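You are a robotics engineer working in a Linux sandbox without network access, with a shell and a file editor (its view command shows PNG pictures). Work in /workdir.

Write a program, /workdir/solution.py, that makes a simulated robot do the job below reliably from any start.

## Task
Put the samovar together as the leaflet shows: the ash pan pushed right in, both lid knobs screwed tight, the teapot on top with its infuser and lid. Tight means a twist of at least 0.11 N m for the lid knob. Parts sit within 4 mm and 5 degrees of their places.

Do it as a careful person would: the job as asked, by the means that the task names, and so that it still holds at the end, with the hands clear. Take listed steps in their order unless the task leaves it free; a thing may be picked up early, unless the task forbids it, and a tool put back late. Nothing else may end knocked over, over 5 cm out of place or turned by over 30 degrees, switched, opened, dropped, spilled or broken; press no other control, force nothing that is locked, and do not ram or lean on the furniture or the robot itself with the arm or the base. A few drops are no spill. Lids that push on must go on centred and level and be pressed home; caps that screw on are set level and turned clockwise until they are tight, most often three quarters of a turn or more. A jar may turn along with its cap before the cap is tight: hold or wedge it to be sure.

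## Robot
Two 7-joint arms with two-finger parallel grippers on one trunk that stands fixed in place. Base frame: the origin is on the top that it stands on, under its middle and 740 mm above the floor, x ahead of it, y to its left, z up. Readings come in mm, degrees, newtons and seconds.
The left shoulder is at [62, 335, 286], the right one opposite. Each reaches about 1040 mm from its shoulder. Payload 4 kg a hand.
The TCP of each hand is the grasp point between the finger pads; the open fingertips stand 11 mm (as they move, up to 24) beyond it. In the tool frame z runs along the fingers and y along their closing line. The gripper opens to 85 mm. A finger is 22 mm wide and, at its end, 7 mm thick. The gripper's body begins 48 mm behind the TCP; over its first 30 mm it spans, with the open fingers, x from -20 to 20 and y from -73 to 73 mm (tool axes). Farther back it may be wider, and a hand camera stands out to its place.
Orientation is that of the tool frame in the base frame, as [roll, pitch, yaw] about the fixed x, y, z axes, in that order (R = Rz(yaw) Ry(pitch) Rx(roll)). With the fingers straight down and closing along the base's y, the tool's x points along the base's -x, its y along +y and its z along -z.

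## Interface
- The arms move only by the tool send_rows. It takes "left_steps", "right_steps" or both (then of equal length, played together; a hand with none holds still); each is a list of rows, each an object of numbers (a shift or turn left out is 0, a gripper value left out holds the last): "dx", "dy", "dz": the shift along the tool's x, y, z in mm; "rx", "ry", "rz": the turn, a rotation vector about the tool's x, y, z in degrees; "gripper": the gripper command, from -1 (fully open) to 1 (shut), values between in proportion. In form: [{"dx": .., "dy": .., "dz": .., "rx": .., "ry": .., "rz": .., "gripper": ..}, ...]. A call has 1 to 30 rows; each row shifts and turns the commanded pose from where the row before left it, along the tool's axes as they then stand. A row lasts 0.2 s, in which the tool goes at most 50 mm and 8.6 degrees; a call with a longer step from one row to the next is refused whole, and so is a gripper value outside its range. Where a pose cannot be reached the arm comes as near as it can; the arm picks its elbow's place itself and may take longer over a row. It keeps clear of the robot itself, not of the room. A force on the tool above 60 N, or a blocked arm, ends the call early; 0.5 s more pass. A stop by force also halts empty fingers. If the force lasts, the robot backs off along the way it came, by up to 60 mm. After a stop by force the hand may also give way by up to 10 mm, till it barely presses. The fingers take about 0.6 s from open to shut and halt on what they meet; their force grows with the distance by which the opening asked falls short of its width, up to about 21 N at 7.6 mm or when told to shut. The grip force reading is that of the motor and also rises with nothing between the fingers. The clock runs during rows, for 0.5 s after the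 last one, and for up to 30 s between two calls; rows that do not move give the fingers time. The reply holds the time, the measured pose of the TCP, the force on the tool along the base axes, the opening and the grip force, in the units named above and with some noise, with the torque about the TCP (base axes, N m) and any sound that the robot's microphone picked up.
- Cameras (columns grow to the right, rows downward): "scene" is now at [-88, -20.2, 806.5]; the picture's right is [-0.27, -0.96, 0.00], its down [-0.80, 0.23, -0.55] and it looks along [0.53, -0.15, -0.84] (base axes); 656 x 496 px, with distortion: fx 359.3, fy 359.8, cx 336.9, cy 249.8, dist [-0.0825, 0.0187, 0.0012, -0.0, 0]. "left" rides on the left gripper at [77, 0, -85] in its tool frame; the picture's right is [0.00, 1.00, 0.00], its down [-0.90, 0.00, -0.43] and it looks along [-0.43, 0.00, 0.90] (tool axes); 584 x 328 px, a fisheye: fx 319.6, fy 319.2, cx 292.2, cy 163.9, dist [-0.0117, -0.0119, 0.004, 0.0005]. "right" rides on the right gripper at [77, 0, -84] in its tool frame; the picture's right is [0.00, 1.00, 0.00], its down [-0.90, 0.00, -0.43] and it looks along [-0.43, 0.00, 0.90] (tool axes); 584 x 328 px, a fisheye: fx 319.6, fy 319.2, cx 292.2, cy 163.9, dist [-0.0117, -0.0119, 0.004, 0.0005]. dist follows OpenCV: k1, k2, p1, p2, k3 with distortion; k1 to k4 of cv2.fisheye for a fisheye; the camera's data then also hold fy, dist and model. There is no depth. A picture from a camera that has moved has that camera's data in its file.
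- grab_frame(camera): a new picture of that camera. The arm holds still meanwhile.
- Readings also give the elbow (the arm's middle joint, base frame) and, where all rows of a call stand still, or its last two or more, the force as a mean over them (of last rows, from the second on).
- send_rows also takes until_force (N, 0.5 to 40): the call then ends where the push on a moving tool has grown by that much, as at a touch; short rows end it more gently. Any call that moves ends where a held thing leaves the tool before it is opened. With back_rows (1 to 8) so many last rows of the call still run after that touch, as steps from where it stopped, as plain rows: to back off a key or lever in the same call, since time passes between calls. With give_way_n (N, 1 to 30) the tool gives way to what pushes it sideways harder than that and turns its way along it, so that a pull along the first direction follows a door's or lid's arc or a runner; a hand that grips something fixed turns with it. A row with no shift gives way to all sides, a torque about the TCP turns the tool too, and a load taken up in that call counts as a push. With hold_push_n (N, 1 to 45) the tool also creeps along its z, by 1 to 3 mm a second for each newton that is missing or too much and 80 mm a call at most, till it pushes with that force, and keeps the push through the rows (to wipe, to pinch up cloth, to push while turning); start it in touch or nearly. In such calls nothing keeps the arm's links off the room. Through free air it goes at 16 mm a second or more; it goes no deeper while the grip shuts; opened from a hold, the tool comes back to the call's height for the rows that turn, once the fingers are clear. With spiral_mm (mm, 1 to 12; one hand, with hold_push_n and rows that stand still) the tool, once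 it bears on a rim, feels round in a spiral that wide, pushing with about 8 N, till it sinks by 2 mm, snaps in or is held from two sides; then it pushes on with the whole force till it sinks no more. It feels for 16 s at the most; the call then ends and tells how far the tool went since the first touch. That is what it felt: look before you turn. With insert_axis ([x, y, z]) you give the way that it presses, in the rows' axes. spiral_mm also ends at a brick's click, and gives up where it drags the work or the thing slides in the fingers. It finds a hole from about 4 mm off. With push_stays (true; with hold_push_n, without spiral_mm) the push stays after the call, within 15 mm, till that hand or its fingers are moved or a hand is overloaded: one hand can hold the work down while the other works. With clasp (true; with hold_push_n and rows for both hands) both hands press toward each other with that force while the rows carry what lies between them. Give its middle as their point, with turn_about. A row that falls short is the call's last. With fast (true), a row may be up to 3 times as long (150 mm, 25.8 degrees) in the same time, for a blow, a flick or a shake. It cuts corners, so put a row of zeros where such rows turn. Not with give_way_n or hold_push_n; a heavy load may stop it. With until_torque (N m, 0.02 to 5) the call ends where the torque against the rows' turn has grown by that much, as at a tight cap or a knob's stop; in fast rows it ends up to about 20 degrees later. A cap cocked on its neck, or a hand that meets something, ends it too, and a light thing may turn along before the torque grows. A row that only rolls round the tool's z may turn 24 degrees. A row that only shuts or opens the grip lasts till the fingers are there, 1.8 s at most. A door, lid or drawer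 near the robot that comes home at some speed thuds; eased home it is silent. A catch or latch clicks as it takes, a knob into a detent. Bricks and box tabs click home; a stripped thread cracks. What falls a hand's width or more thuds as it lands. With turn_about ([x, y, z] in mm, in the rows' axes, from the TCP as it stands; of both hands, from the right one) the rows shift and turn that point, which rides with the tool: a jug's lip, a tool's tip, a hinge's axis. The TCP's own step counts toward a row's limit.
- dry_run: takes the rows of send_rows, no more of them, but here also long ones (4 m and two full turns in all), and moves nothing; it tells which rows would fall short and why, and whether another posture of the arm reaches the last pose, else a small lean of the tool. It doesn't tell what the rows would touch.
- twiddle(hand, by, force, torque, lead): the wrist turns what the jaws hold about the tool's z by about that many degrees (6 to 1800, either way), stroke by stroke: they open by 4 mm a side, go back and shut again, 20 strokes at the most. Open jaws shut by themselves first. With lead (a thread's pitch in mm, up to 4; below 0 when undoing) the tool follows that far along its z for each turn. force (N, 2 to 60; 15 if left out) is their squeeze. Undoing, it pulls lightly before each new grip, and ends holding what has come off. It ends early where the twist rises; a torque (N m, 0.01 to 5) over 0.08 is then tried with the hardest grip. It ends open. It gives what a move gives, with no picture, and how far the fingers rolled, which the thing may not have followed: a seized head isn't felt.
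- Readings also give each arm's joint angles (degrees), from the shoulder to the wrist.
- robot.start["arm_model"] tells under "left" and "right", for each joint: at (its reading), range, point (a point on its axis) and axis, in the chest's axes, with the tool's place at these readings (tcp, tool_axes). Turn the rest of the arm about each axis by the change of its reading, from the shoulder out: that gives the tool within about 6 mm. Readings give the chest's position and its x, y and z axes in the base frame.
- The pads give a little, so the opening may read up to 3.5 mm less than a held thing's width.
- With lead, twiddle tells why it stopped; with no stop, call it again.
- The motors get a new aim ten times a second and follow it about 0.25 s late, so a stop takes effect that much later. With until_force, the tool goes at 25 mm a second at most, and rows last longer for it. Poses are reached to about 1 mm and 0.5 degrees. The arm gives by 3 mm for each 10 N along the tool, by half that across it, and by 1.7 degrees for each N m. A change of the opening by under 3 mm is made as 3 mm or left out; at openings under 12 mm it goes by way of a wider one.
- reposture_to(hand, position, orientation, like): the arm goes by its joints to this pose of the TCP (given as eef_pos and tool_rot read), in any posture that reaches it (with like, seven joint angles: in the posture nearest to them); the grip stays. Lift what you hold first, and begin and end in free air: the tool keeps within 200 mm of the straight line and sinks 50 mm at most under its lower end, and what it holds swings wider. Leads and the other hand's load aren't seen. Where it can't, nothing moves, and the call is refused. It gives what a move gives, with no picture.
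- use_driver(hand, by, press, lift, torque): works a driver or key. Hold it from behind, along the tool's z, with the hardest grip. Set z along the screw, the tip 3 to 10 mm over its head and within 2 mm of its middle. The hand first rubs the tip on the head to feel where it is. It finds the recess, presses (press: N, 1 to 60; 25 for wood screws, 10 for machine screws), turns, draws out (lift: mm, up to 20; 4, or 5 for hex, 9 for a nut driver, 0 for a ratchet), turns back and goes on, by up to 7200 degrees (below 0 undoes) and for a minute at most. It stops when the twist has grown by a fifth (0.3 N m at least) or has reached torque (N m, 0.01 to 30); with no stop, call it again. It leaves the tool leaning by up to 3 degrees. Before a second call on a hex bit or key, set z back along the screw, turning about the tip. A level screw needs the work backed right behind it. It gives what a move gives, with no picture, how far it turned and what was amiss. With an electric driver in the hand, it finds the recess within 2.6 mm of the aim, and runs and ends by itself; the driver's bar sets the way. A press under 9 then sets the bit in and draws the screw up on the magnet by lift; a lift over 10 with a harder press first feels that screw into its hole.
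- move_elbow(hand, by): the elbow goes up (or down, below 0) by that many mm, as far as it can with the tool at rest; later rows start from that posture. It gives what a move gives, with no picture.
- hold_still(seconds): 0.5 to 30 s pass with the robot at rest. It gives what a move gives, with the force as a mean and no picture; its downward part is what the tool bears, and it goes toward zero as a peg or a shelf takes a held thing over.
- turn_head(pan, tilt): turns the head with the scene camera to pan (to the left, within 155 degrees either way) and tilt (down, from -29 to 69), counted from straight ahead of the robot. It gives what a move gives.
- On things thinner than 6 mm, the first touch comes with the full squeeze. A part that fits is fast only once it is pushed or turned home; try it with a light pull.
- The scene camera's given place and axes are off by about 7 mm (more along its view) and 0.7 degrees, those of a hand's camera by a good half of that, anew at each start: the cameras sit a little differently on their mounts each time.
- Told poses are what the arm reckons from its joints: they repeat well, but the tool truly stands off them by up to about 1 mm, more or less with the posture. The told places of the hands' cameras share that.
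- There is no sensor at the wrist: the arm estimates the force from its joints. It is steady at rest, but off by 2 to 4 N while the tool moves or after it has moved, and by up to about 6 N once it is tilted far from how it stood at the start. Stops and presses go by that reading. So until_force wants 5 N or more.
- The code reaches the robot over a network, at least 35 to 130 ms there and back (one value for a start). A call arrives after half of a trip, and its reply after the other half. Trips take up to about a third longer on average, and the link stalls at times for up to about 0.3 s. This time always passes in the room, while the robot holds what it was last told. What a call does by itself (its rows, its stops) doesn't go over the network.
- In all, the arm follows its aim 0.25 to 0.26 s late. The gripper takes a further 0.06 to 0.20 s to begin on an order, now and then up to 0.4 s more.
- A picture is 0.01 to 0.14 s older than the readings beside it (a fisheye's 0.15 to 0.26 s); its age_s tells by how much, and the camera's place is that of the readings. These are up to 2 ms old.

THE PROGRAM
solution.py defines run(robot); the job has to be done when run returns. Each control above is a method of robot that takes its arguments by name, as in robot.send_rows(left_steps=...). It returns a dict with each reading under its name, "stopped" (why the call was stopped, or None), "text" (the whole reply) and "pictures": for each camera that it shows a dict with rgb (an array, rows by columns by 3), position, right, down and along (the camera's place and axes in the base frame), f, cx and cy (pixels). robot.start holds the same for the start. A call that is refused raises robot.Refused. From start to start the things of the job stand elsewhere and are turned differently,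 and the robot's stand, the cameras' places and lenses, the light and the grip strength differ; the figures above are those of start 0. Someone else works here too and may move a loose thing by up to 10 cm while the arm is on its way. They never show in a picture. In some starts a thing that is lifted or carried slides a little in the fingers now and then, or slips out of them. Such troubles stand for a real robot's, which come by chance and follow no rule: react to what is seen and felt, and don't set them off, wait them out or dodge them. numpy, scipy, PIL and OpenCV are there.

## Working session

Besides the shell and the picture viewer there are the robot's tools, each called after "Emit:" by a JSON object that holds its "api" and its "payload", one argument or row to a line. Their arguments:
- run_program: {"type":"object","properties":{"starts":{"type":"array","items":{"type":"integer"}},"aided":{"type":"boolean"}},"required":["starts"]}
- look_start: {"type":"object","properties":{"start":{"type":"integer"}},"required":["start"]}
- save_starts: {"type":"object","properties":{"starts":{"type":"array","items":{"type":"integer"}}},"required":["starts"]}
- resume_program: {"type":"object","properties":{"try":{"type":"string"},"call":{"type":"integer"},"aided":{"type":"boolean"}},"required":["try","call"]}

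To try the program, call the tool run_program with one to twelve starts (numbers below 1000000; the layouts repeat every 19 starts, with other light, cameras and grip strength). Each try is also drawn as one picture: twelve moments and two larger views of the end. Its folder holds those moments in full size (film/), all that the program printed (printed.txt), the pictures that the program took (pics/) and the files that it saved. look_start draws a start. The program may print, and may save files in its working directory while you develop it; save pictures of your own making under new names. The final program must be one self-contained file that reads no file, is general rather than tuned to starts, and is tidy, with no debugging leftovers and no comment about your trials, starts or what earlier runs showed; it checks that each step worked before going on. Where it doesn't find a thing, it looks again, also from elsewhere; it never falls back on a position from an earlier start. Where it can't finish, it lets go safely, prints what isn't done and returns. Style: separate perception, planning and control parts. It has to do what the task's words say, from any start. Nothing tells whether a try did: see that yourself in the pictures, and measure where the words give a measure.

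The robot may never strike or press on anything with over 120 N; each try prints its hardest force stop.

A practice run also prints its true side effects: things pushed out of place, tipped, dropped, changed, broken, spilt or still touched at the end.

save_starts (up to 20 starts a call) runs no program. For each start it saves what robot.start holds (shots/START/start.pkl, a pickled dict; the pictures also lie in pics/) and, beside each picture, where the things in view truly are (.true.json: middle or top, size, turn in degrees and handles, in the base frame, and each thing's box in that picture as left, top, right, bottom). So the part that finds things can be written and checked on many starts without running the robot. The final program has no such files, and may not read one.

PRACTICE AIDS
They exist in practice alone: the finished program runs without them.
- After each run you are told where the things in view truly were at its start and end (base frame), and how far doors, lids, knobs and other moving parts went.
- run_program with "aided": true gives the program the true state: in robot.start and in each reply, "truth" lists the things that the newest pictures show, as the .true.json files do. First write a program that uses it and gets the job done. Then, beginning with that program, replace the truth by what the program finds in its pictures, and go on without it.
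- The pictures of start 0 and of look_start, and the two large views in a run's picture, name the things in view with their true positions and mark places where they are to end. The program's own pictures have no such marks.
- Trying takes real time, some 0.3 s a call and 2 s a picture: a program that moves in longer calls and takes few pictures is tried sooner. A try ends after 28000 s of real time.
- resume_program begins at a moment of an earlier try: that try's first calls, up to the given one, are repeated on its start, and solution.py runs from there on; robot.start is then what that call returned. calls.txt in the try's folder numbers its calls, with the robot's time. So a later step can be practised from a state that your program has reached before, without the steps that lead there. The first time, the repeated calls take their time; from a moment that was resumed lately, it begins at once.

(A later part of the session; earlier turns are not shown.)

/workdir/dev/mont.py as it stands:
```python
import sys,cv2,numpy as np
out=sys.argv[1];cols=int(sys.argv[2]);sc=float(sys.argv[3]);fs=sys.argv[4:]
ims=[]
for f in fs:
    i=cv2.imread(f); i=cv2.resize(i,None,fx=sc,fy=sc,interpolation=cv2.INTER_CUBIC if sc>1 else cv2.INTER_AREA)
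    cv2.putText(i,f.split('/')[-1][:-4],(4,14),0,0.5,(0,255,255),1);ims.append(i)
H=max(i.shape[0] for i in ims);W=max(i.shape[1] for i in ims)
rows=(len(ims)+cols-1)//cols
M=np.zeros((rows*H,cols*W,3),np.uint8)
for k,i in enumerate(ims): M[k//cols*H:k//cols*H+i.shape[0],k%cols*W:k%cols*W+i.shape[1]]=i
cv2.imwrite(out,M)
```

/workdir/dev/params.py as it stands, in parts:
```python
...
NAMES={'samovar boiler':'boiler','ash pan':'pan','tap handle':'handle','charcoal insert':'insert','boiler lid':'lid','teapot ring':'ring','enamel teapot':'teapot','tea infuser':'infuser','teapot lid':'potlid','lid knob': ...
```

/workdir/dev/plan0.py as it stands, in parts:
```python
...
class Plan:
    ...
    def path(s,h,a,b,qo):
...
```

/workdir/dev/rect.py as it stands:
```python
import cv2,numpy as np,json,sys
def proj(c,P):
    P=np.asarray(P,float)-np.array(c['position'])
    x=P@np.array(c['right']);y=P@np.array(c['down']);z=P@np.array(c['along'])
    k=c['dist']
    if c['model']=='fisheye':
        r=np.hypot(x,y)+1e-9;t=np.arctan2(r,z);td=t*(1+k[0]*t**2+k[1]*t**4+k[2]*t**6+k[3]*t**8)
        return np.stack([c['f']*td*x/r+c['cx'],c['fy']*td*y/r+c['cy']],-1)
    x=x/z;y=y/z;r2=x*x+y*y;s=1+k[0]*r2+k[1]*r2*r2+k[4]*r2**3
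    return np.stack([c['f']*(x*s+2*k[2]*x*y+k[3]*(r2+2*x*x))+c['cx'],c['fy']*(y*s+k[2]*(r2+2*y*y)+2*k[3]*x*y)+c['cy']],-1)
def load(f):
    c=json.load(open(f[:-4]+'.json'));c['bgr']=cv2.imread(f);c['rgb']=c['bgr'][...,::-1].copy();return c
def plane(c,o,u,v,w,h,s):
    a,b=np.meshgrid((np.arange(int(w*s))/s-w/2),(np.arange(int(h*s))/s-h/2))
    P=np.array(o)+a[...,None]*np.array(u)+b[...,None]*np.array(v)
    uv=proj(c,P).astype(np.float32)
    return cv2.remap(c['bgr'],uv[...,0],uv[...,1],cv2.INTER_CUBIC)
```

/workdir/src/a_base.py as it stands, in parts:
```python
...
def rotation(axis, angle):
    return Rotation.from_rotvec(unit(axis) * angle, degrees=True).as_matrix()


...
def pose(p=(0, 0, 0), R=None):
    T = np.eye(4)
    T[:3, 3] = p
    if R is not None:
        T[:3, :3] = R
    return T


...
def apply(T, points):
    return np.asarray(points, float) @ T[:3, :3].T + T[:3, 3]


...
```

```bash
cd /workdir; cat > dev/lay.py <<'E'
import json,glob,sys
sys.path[:0]=['/workdir/src','/workdir/dev']
from params import NAMES
import numpy as np
for s in range(19):
    th={}
    for c in ('scene','left','right'):
        for t in json.load(open(f'shots/{s}/pics/000_{c}.true.json'))['things']:
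            th[t['name'],tuple(t['centre'])]=t
    print(s,' '.join('%s(%d,%d%s|%d%s)'%(NAMES[t['name']],t['centre'][0],t['centre'][1],(',z%d'%t['centre'][2]) if 'knob' in t['name'] else '',t['yaw'],',t%d'%t['tilt'] if t['tilt'] else '') for t in th.values()))
E
python dev/lay.py; python dev/mont.py pics/a.png 4 0.75 $(for i in 1 2 3 4 5 6 7 8 9 10 11 12; do echo shots/$i/pics/000_scene.png; done)
```

```text
0 boiler(465,-203|177) pan(643,-314|13) handle(155,-325|70) insert(413,-45|-145) lid(154,-89|8) ring(532,-55|-26) teapot(749,-129|-53) infuser(775,-271|-114) potlid(982,-129|-6) knob(215,-377,z11|14,t90) knob(439,-422,z11|-11,t90) block(351,-371|-12) leaflet(792,179|13)
1 boiler(505,-115|-90) pan(588,-300|2) handle(357,-365|-137) insert(89,-217|123) lid(222,-46|-29) ring(644,61|14) teapot(840,-120|-168) infuser(644,-115|94) potlid(784,-283|149) knob(182,-349,z11|-71,t90) knob(257,-255,z11|-99,t90) leaflet(751,266|4) block(269,-205|21)
2 boiler(259,102|33) pan(594,43|97) handle(274,-309|130) insert(465,-7|-38) lid(108,-103|140) ring(508,295|-137) teapot(628,424|-148) infuser(664,152|-110) potlid(860,164|142) knob(379,-256,z11|162,t90) knob(430,-156,z11|-173,t90) block(321,-212|39) leaflet(379,507|50)
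3 boiler(326,169|-50) pan(579,186|94) handle(448,-163|45) insert(580,2|-67) lid(174,-60|-10) ring(397,334|-63) teapot(592,421|142) infuser(654,255|46) potlid(520,315|166) knob(358,-99,z11|56,t90) knob(484,8,z11|77,t90) leaflet(293,567|61) block(409,-146|48)
4 boiler(325,202|46) pan(580,89|-125) handle(220,-15|-149) insert(514,-49|-23) lid(138,-122|56) ring(714,192|125) teapot(638,438|88) infuser(504,315|94) potlid(812,306|21) knob(352,1,z27|-95,t90) knob(443,-16,z11|41,t90) block(349,-13|45) leaflet(398,598|51)
5 boiler(369,15|-73) pan(427,-182|-46) handle(444,-320|16) insert(233,-137|-169) lid(49,-173|10) ring(596,-266|149) teapot(837,-145|-44) infuser(699,-93|2) potlid(700,-279|-56) knob(224,-368,z11|173,t90) knob(282,-374,z11|-150,t90) leaflet(601,294|1) block(213,-309|4)
6 boiler(160,114|13) pan(469,111|-179) handle(420,-143|-103) insert(348,-12|141) lid(23,-180|42) ring(602,69|63) teapot(449,283|40) infuser(534,198|62) potlid(708,309|-33) knob(219,-109,z27|98,t90) knob(380,-234,z11|29,t90) block(256,-114|14) leaflet(374,519|40)
7 boiler(396,111|-136) pan(628,140|49) handle(267,-232|-136) insert(306,201|58) lid(153,-98|78) ring(212,183|-136) teapot(585,487|-2) infuser(603,281|-14) potlid(837,385|-161) knob(448,-136,z11|-119,t90) knob(498,-30,z11|-11,t90) block(379,-135|48) leaflet(373,596|58)
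8 boiler(324,82|41) pan(505,77|-45) handle(333,-284|103) insert(343,-86|74) lid(126,-138|-105) ring(470,252|-10) teapot(626,421|3) infuser(561,171|-3) potlid(800,300|62) knob(361,-237,z11|159,t90) knob(485,-167,z11|-70,t90) block(362,-171|44) leaflet(341,510|48)
9 boiler(305,43|-69) pan(541,54|-82) handle(230,-86|143) insert(413,-110|-40) lid(73,-161|-48) ring(518,261|18) teapot(725,276|-99) infuser(695,70|148) potlid(825,178|-142) knob(399,-244,z11|35,t90) knob(514,-124,z11|-64,t90) block(338,-213|39) leaflet(382,481|28)
10 boiler(388,167|55) pan(636,157|23) handle(536,97|-161) insert(255,53|-17) lid(115,-106|-152) ring(537,321|-83) teapot(635,601|62) infuser(642,443|79) potlid(792,409|-57) knob(426,-138,z11|-76,t90) knob(476,-75,z11|-92,t90) leaflet(366,616|58) block(388,-103|49)
11 boiler(421,38|139) pan(504,187|28) handle(335,-107|172) insert(172,135|79) lid(106,-140|112) ring(258,170|-177) teapot(598,431|139) infuser(647,277|170) potlid(816,236|-3) knob(347,-255,z27|-54,t90) knob(475,-145,z11|-115,t90) leaflet(274,537|26) block(356,-215|57)
12 boiler(363,177|-47) pan(572,60|76) handle(236,10|-7) insert(345,22|145) lid(72,-139|-125) ring(153,192|-20) teapot(511,316|-49) infuser(564,203|-136) potlid(707,425|155) knob(364,-248,z11|-74,t90) knob(398,-144,z11|-40,t90) block(298,-198|43) leaflet(360,496|43)
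13 boiler(479,126|4) pan(443,273|-62) handle(552,253|89) insert(718,200|-165) lid(895,110|-143) ring(285,291|91) teapot(273,58|75) infuser(269,197|-96) potlid(156,253|0) knob(681,435,z11|124,t90) knob(620,393,z11|110,t90) leaflet(324,-190|-172)
14 boiler(304,195|48) pan(497,165|166) handle(304,-190|-176) insert(163,289|26) lid(164,-38|-48) ring(778,384|-97) teapot(455,390|56) infuser(557,331|159) potlid(657,325|142) knob(362,-120,z11|63,t90) knob(390,14,z11|21,t90) block(317,-69|58) leaflet(223,586|48)
15 boiler(239,234|-40) pan(517,152|-88) handle(437,-73|66) insert(356,5|12) lid(164,11|44) ring(475,339|-88) teapot(643,455|-173) infuser(563,273|159) potlid(756,323|-100) knob(349,-162,z11|122,t90) knob(472,-102,z11|12,t90) leaflet(378,578|42) block(310,-134|42)
16 boiler(272,172|141) pan(450,226|-19) handle(474,111|-25) insert(448,-14|-99) lid(104,-140|-66) ring(648,210|88) teapot(502,505|-124) infuser(612,326|108) potlid(749,422|-145) knob(252,-46,z11|-80,t90) knob(345,15,z11|156,t90) block(317,-81|50) leaflet(251,638|59)
17 boiler(359,243|66) pan(583,161|133) handle(221,-175|139) insert(147,196|177) lid(164,-68|-48) ring(462,84|148) teapot(610,513|129) infuser(685,306|42) potlid(779,511|-175) knob(300,-59,z11|121,t90) knob(423,-8,z11|142,t90) leaflet(351,615|45) block(335,-99|30)
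18 boiler(257,139|13) pan(562,116|115) handle(353,-29|-120) insert(453,-158|151) lid(121,-73|138) ring(819,297|99) teapot(522,410|-149) infuser(603,337|147) potlid(671,167|-134) knob(385,-246,z11|33,t90) knob(398,-112,z33|37) leaflet(293,543|44) block(351,-147|37)
```

View /workdir/pics/a.png

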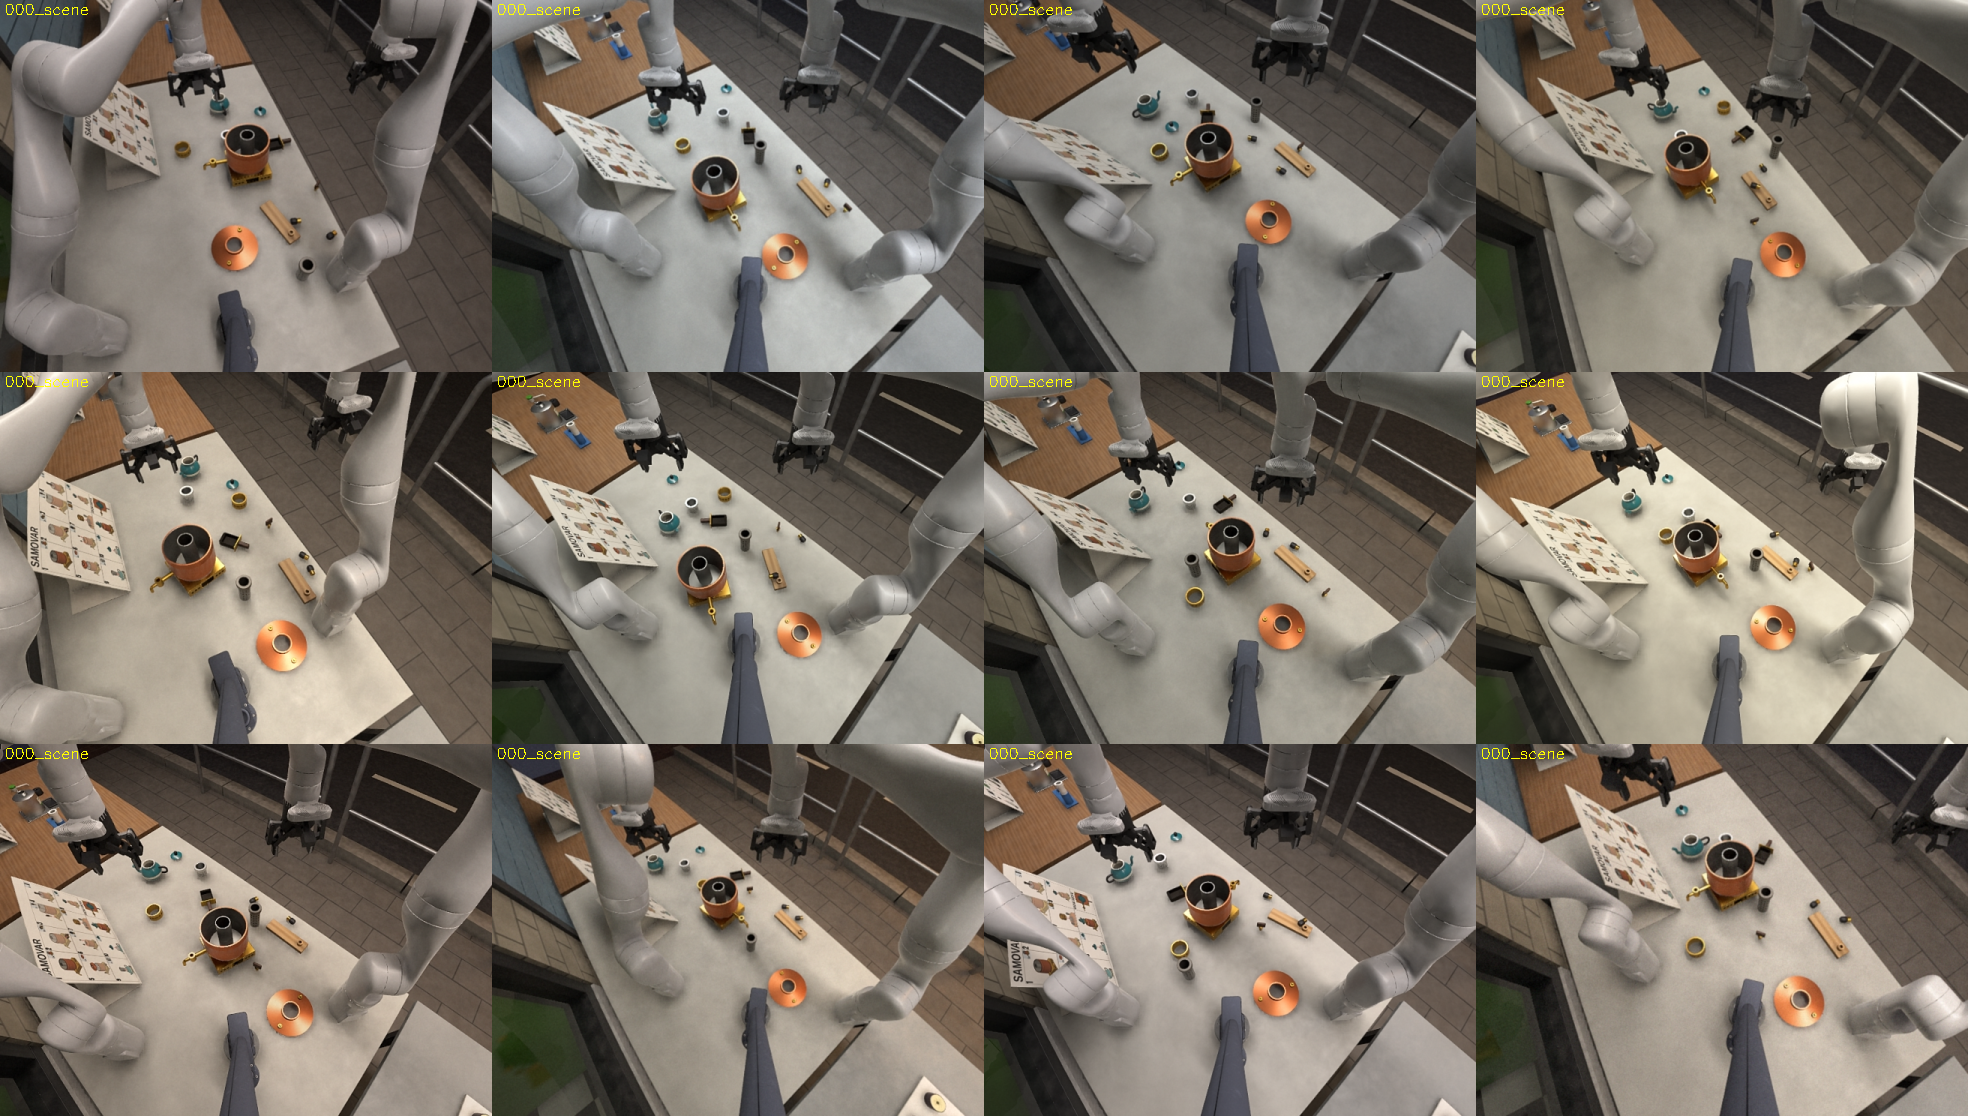

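```bash
cd /workdir; python - <<'E'
import sys,pickle
sys.path[:0]=['/workdir/src','/workdir/dev']
P,th,vs=pickle.load(open('dev/fit17.pkl','rb'))
for nm in P: print(repr(nm)+':dict('+','.join('%s=%.1f'%kv for kv in P[nm].items())+'),')
import numpy as np
for s in range(19):
    st=pickle.load(open(f'shots/{s}/start.pkl','rb'))
    print(s,np.round(st['left_joint angles']).astype(int),np.round(st['right_joint angles']).astype(int),np.round(st['left_eef_pos']).astype(int),np.round(st['right_eef_pos']).astype(int),st['head pan, tilt'])
print(st.keys()); print({k:(v if k!='rgb' else 0) for k,v in st['pictures']['left'].items()})
E
ls runs/004_start5/pics | grep png | head -30
```

```text
'boiler':dict(b=70.2,zb0=8.4,zb1=44.7,sw=23.0,s0=15.0,s1=43.5,r0=61.0,r1=64.8,z1=55.9,r2=72.3,z2=74.5,z3=140.1,r4=72.8,z4=142.9,r5=68.1,zt=162.2,r6=67.1,r7=56.5,z7=56.3,rc=22.6,rci=20.4,ztap=76.1,xs=119.9,rp=6.8,zs0=63.9,rs=11.0,zs1=89.3,rsi=5.5,x1=146.8,zz1=75.7,x2=150.5,zz2=68.4,x3=151.9,zz3=54.1,rq=4.9),
'lid':dict(rk=63.7,z0=5.9,R=72.1,z1=8.8,rc=27.6,z2=15.2,z3=29.8,ri=24.1,z4=14.2,xs=55.1,rb=7.0,zb=19.7,rs=2.7,zs=31.1),
'insert':dict(r0=16.9,r=18.1,z0=2.2,z1=89.6,R=22.6,z2=100.3,R2=21.9,H=101.7,ri=15.0),
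'ring':dict(ri0=24.6,R=28.7,H=31.9,ri=25.1),
'infuser':dict(r0=17.4,r=21.0,z0=5.5,z1=38.7,R=25.7,H=50.0,ri=19.1),
'potlid':dict(r0=12.3,z0=7.4,R=25.9,z1=7.4,r2=16.7,z2=12.0,rk=7.4,z3=13.8,z4=26.9,rt=5.0,H=30.0),
'teapot':dict(rf=24.3,zf=4.2,r0=29.5,r1=36.4,z1=17.0,r2=38.7,z2=22.2,r3=40.2,z3=37.8,r4=35.4,z4=46.2,r5=28.9,z5=55.2,rn=25.6,z6=59.8,H=71.3,ri=22.0,sx0=39.6,sz0=24.3,sx1=59.3,sz1=31.6,sx2=64.6,sz2=54.2,sx3=74.1,sz3=61.5,sr0=5.0,sr=5.0,hx0=27.1,hz0=49.1,hx1=51.9,hz1=52.1,hx2=60.5,hz2=47.1,hx3=63.5,hz3=36.6,hx4=57.9,hz4=23.1,hx5=35.0,hz5=20.5,hr=4.1),
'knob':dict(ri=3.5,rb=8.4,z0=11.4,r0=8.4,R=10.8,z1=14.6,z2=28.4,rt=8.1,H=32.8),
'handle':dict(r0=4.4,r=4.8,z0=2.0,z1=19.2,R=8.1,z2=22.2,t=3.6,w=14.5,z3=25.4,H=45.4),
'pan':dict(w=21.9,t=3.0,L=57.9,H=21.5,z0=0.3,pw=29.0,pt=1.9,pz0=0.0,pH=27.4,hw=6.9,hl=42.5,h0=8.8,h1=21.0,nw=19.7,L2=62.8,n0=1.8,n1=19.3),
'block':dict(H=15.0,R=9.8,ri=5.6,x=56.0),
0 [ 23  39 -20  54  13  89 141] [  14   18   50   92  -14   77 -142] [543  26 302] [ 438 -488  303] [-15.7, 56.7]
1 [ 37  44   0  40   0  96 143] [   1   23   38   81  -14   81 -143] [542 -33 313] [ 480 -514  312] [-14.9, 56.6]
2 [  4   9 -17  97   3  74 159] [  7  21 -30  85  11  77 142] [406 216 307] [ 443 -122  298] [3.5, 60.8]
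3 [113 -35  75  91  34  98 144] [ 39  14  -3  75   1  91 138] [411 356 370] [372 -52 389] [3.9, 63.7]
4 [117 -41  76  98  39  93 137] [ 45  19   0  79   0  82 135] [417 349 319] [376 -14 331] [11.6, 60.9]
5 [ 35  42   0  48   0  90 144] [   2   21   39   87  -14   76 -142] [543 -18 289] [ 461 -513  292] [-22.7, 58.9]
6 [-35  28 -84  88  28  89 131] [ -2  17 -36  89  10  77 146] [411 207 349] [ 430 -162  310] [-2.1, 64.1]
7 [-46  27 -72  96  26  77 150] [ 36  16  -8  85   2  79 136] [444 312 284] [373 -45 321] [7.1, 59.7]
8 [128 -32  74  92  31  96 127] [  42   33   69   94  -32   76 -148] [390 245 374] [ 499 -336  244] [1.1, 60.3]
9 [128 -23  86  91  23  90 138] [-15  12 -42  90   8  81 152] [397 232 369] [ 411 -208  342] [-10.1, 59.3]
10 [  32   22   66   92  -21   79 -143] [ 47  20   1  70   0  90 134] [456 431 303] [376   2 375] [8.4, 61.9]
11 [132 -44  69 102  41  96 114] [ 16   9 -24  84   4  87 140] [385 251 318] [ 359 -111  378] [-1.6, 61.2]
12 [ 85 -20  58  98  17  93 153] [-44  46 -82  91  45  83 139] [332 317 391] [ 499 -335  244] [14.4, 66.0]
13 [110 -43  67  98  39  99 138] [ 47  21   0  75   0  84 133] [390 379 345] [376   9 335] [8.5, 56.0]
14 [  11   24   51   74  -18   90 -143] [ 46  22  -1  82   0  77 133] [487 491 356] [376   5 295] [6.8, 60.0]
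15 [  31   17   61   80  -15   92 -152] [ 13  34 -27  66  15  83 143] [454 416 384] [536 -90 287] [24.3, 55.6]
16 [  22   15   51   82  -12   89 -152] [ 50  24   0  76   0  80 131] [448 438 373] [374  38 304] [9.7, 63.0]
17 [   5   21   38   86  -13   78 -146] [ 45  18   0  80   0  82 135] [470 489 302] [376 -17 330] [11.0, 59.5]
18 [-47  48 -91  83  49  96 142] [ 44  17   0  72   0  91 136] [506 368 296] [376 -23 382] [4.4, 61.2]
dict_keys(['stopped', 'text', 'time_s', 'left_eef_pos', 'left_tool_rot', 'left_contact_force', 'left_wrist_torque', 'left_opening', 'left_grasp_force', 'left_joint angles', 'left_elbow', 'right_eef_pos', 'right_tool_rot', 'right_contact_force', 'right_wrist_torque', 'right_opening', 'right_grasp_force', 'right_joint angles', 'right_elbow', 'chest position', 'chest axes', 'head pan, tilt', 'pictures', 'arm_model'])
{'position': array([429.6, 368.7, 380.9]), 'right': array([-0.0016,  1.    , -0.0015]), 'down': array([0.902 , 0.0022, 0.4317]), 'along': array([ 4.317e-01, -7.000e-04, -9.020e-01]), 'f': 319.6, 'cx': 292.2, 'cy': 163.9, 'fy': 319.2, 'dist': array([-0.0117, -0.0119,  0.004 ,  0.0005]), 'model': 'fisheye', 'age_s': 0.183, 'rgb': 0}
000_left.png
000_right.png
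000_scene.png
005_right.png
008_right.png
010_right.png
012_right.png
015_right.png
017_right.png
019_right.png
021_right.png
024_right.png
026_right.png
```

```bash
cd /workdir; ls pics; python - <<'E'
import sys;sys.path[:0]=['/workdir/src','/workdir/dev']
import rect,cv2,numpy as np,glob
from a_base import *
T=pose((601,294,0),rotation(Z,1))
u=T[:3,0];v=-(T[:3,1]*np.cos(np.radians(62))+Z*np.sin(np.radians(62)))
o=apply(T,[0,-96.5,0])-v*148.5
ims=[]
for k in ('005','008','010','012'):
    c=rect.load(f'runs/004_start5/pics/{k}_right.png')
    ims.append(rect.plane(c,o,u,v,460,330,2))
cv2.imwrite('pics/a.png',np.vstack([np.hstack(ims[:2]),np.hstack(ims[2:])]))
E
```

```text
a.png
b.png
c.png
m0.png
m1.png
m2.png
m3.png
```

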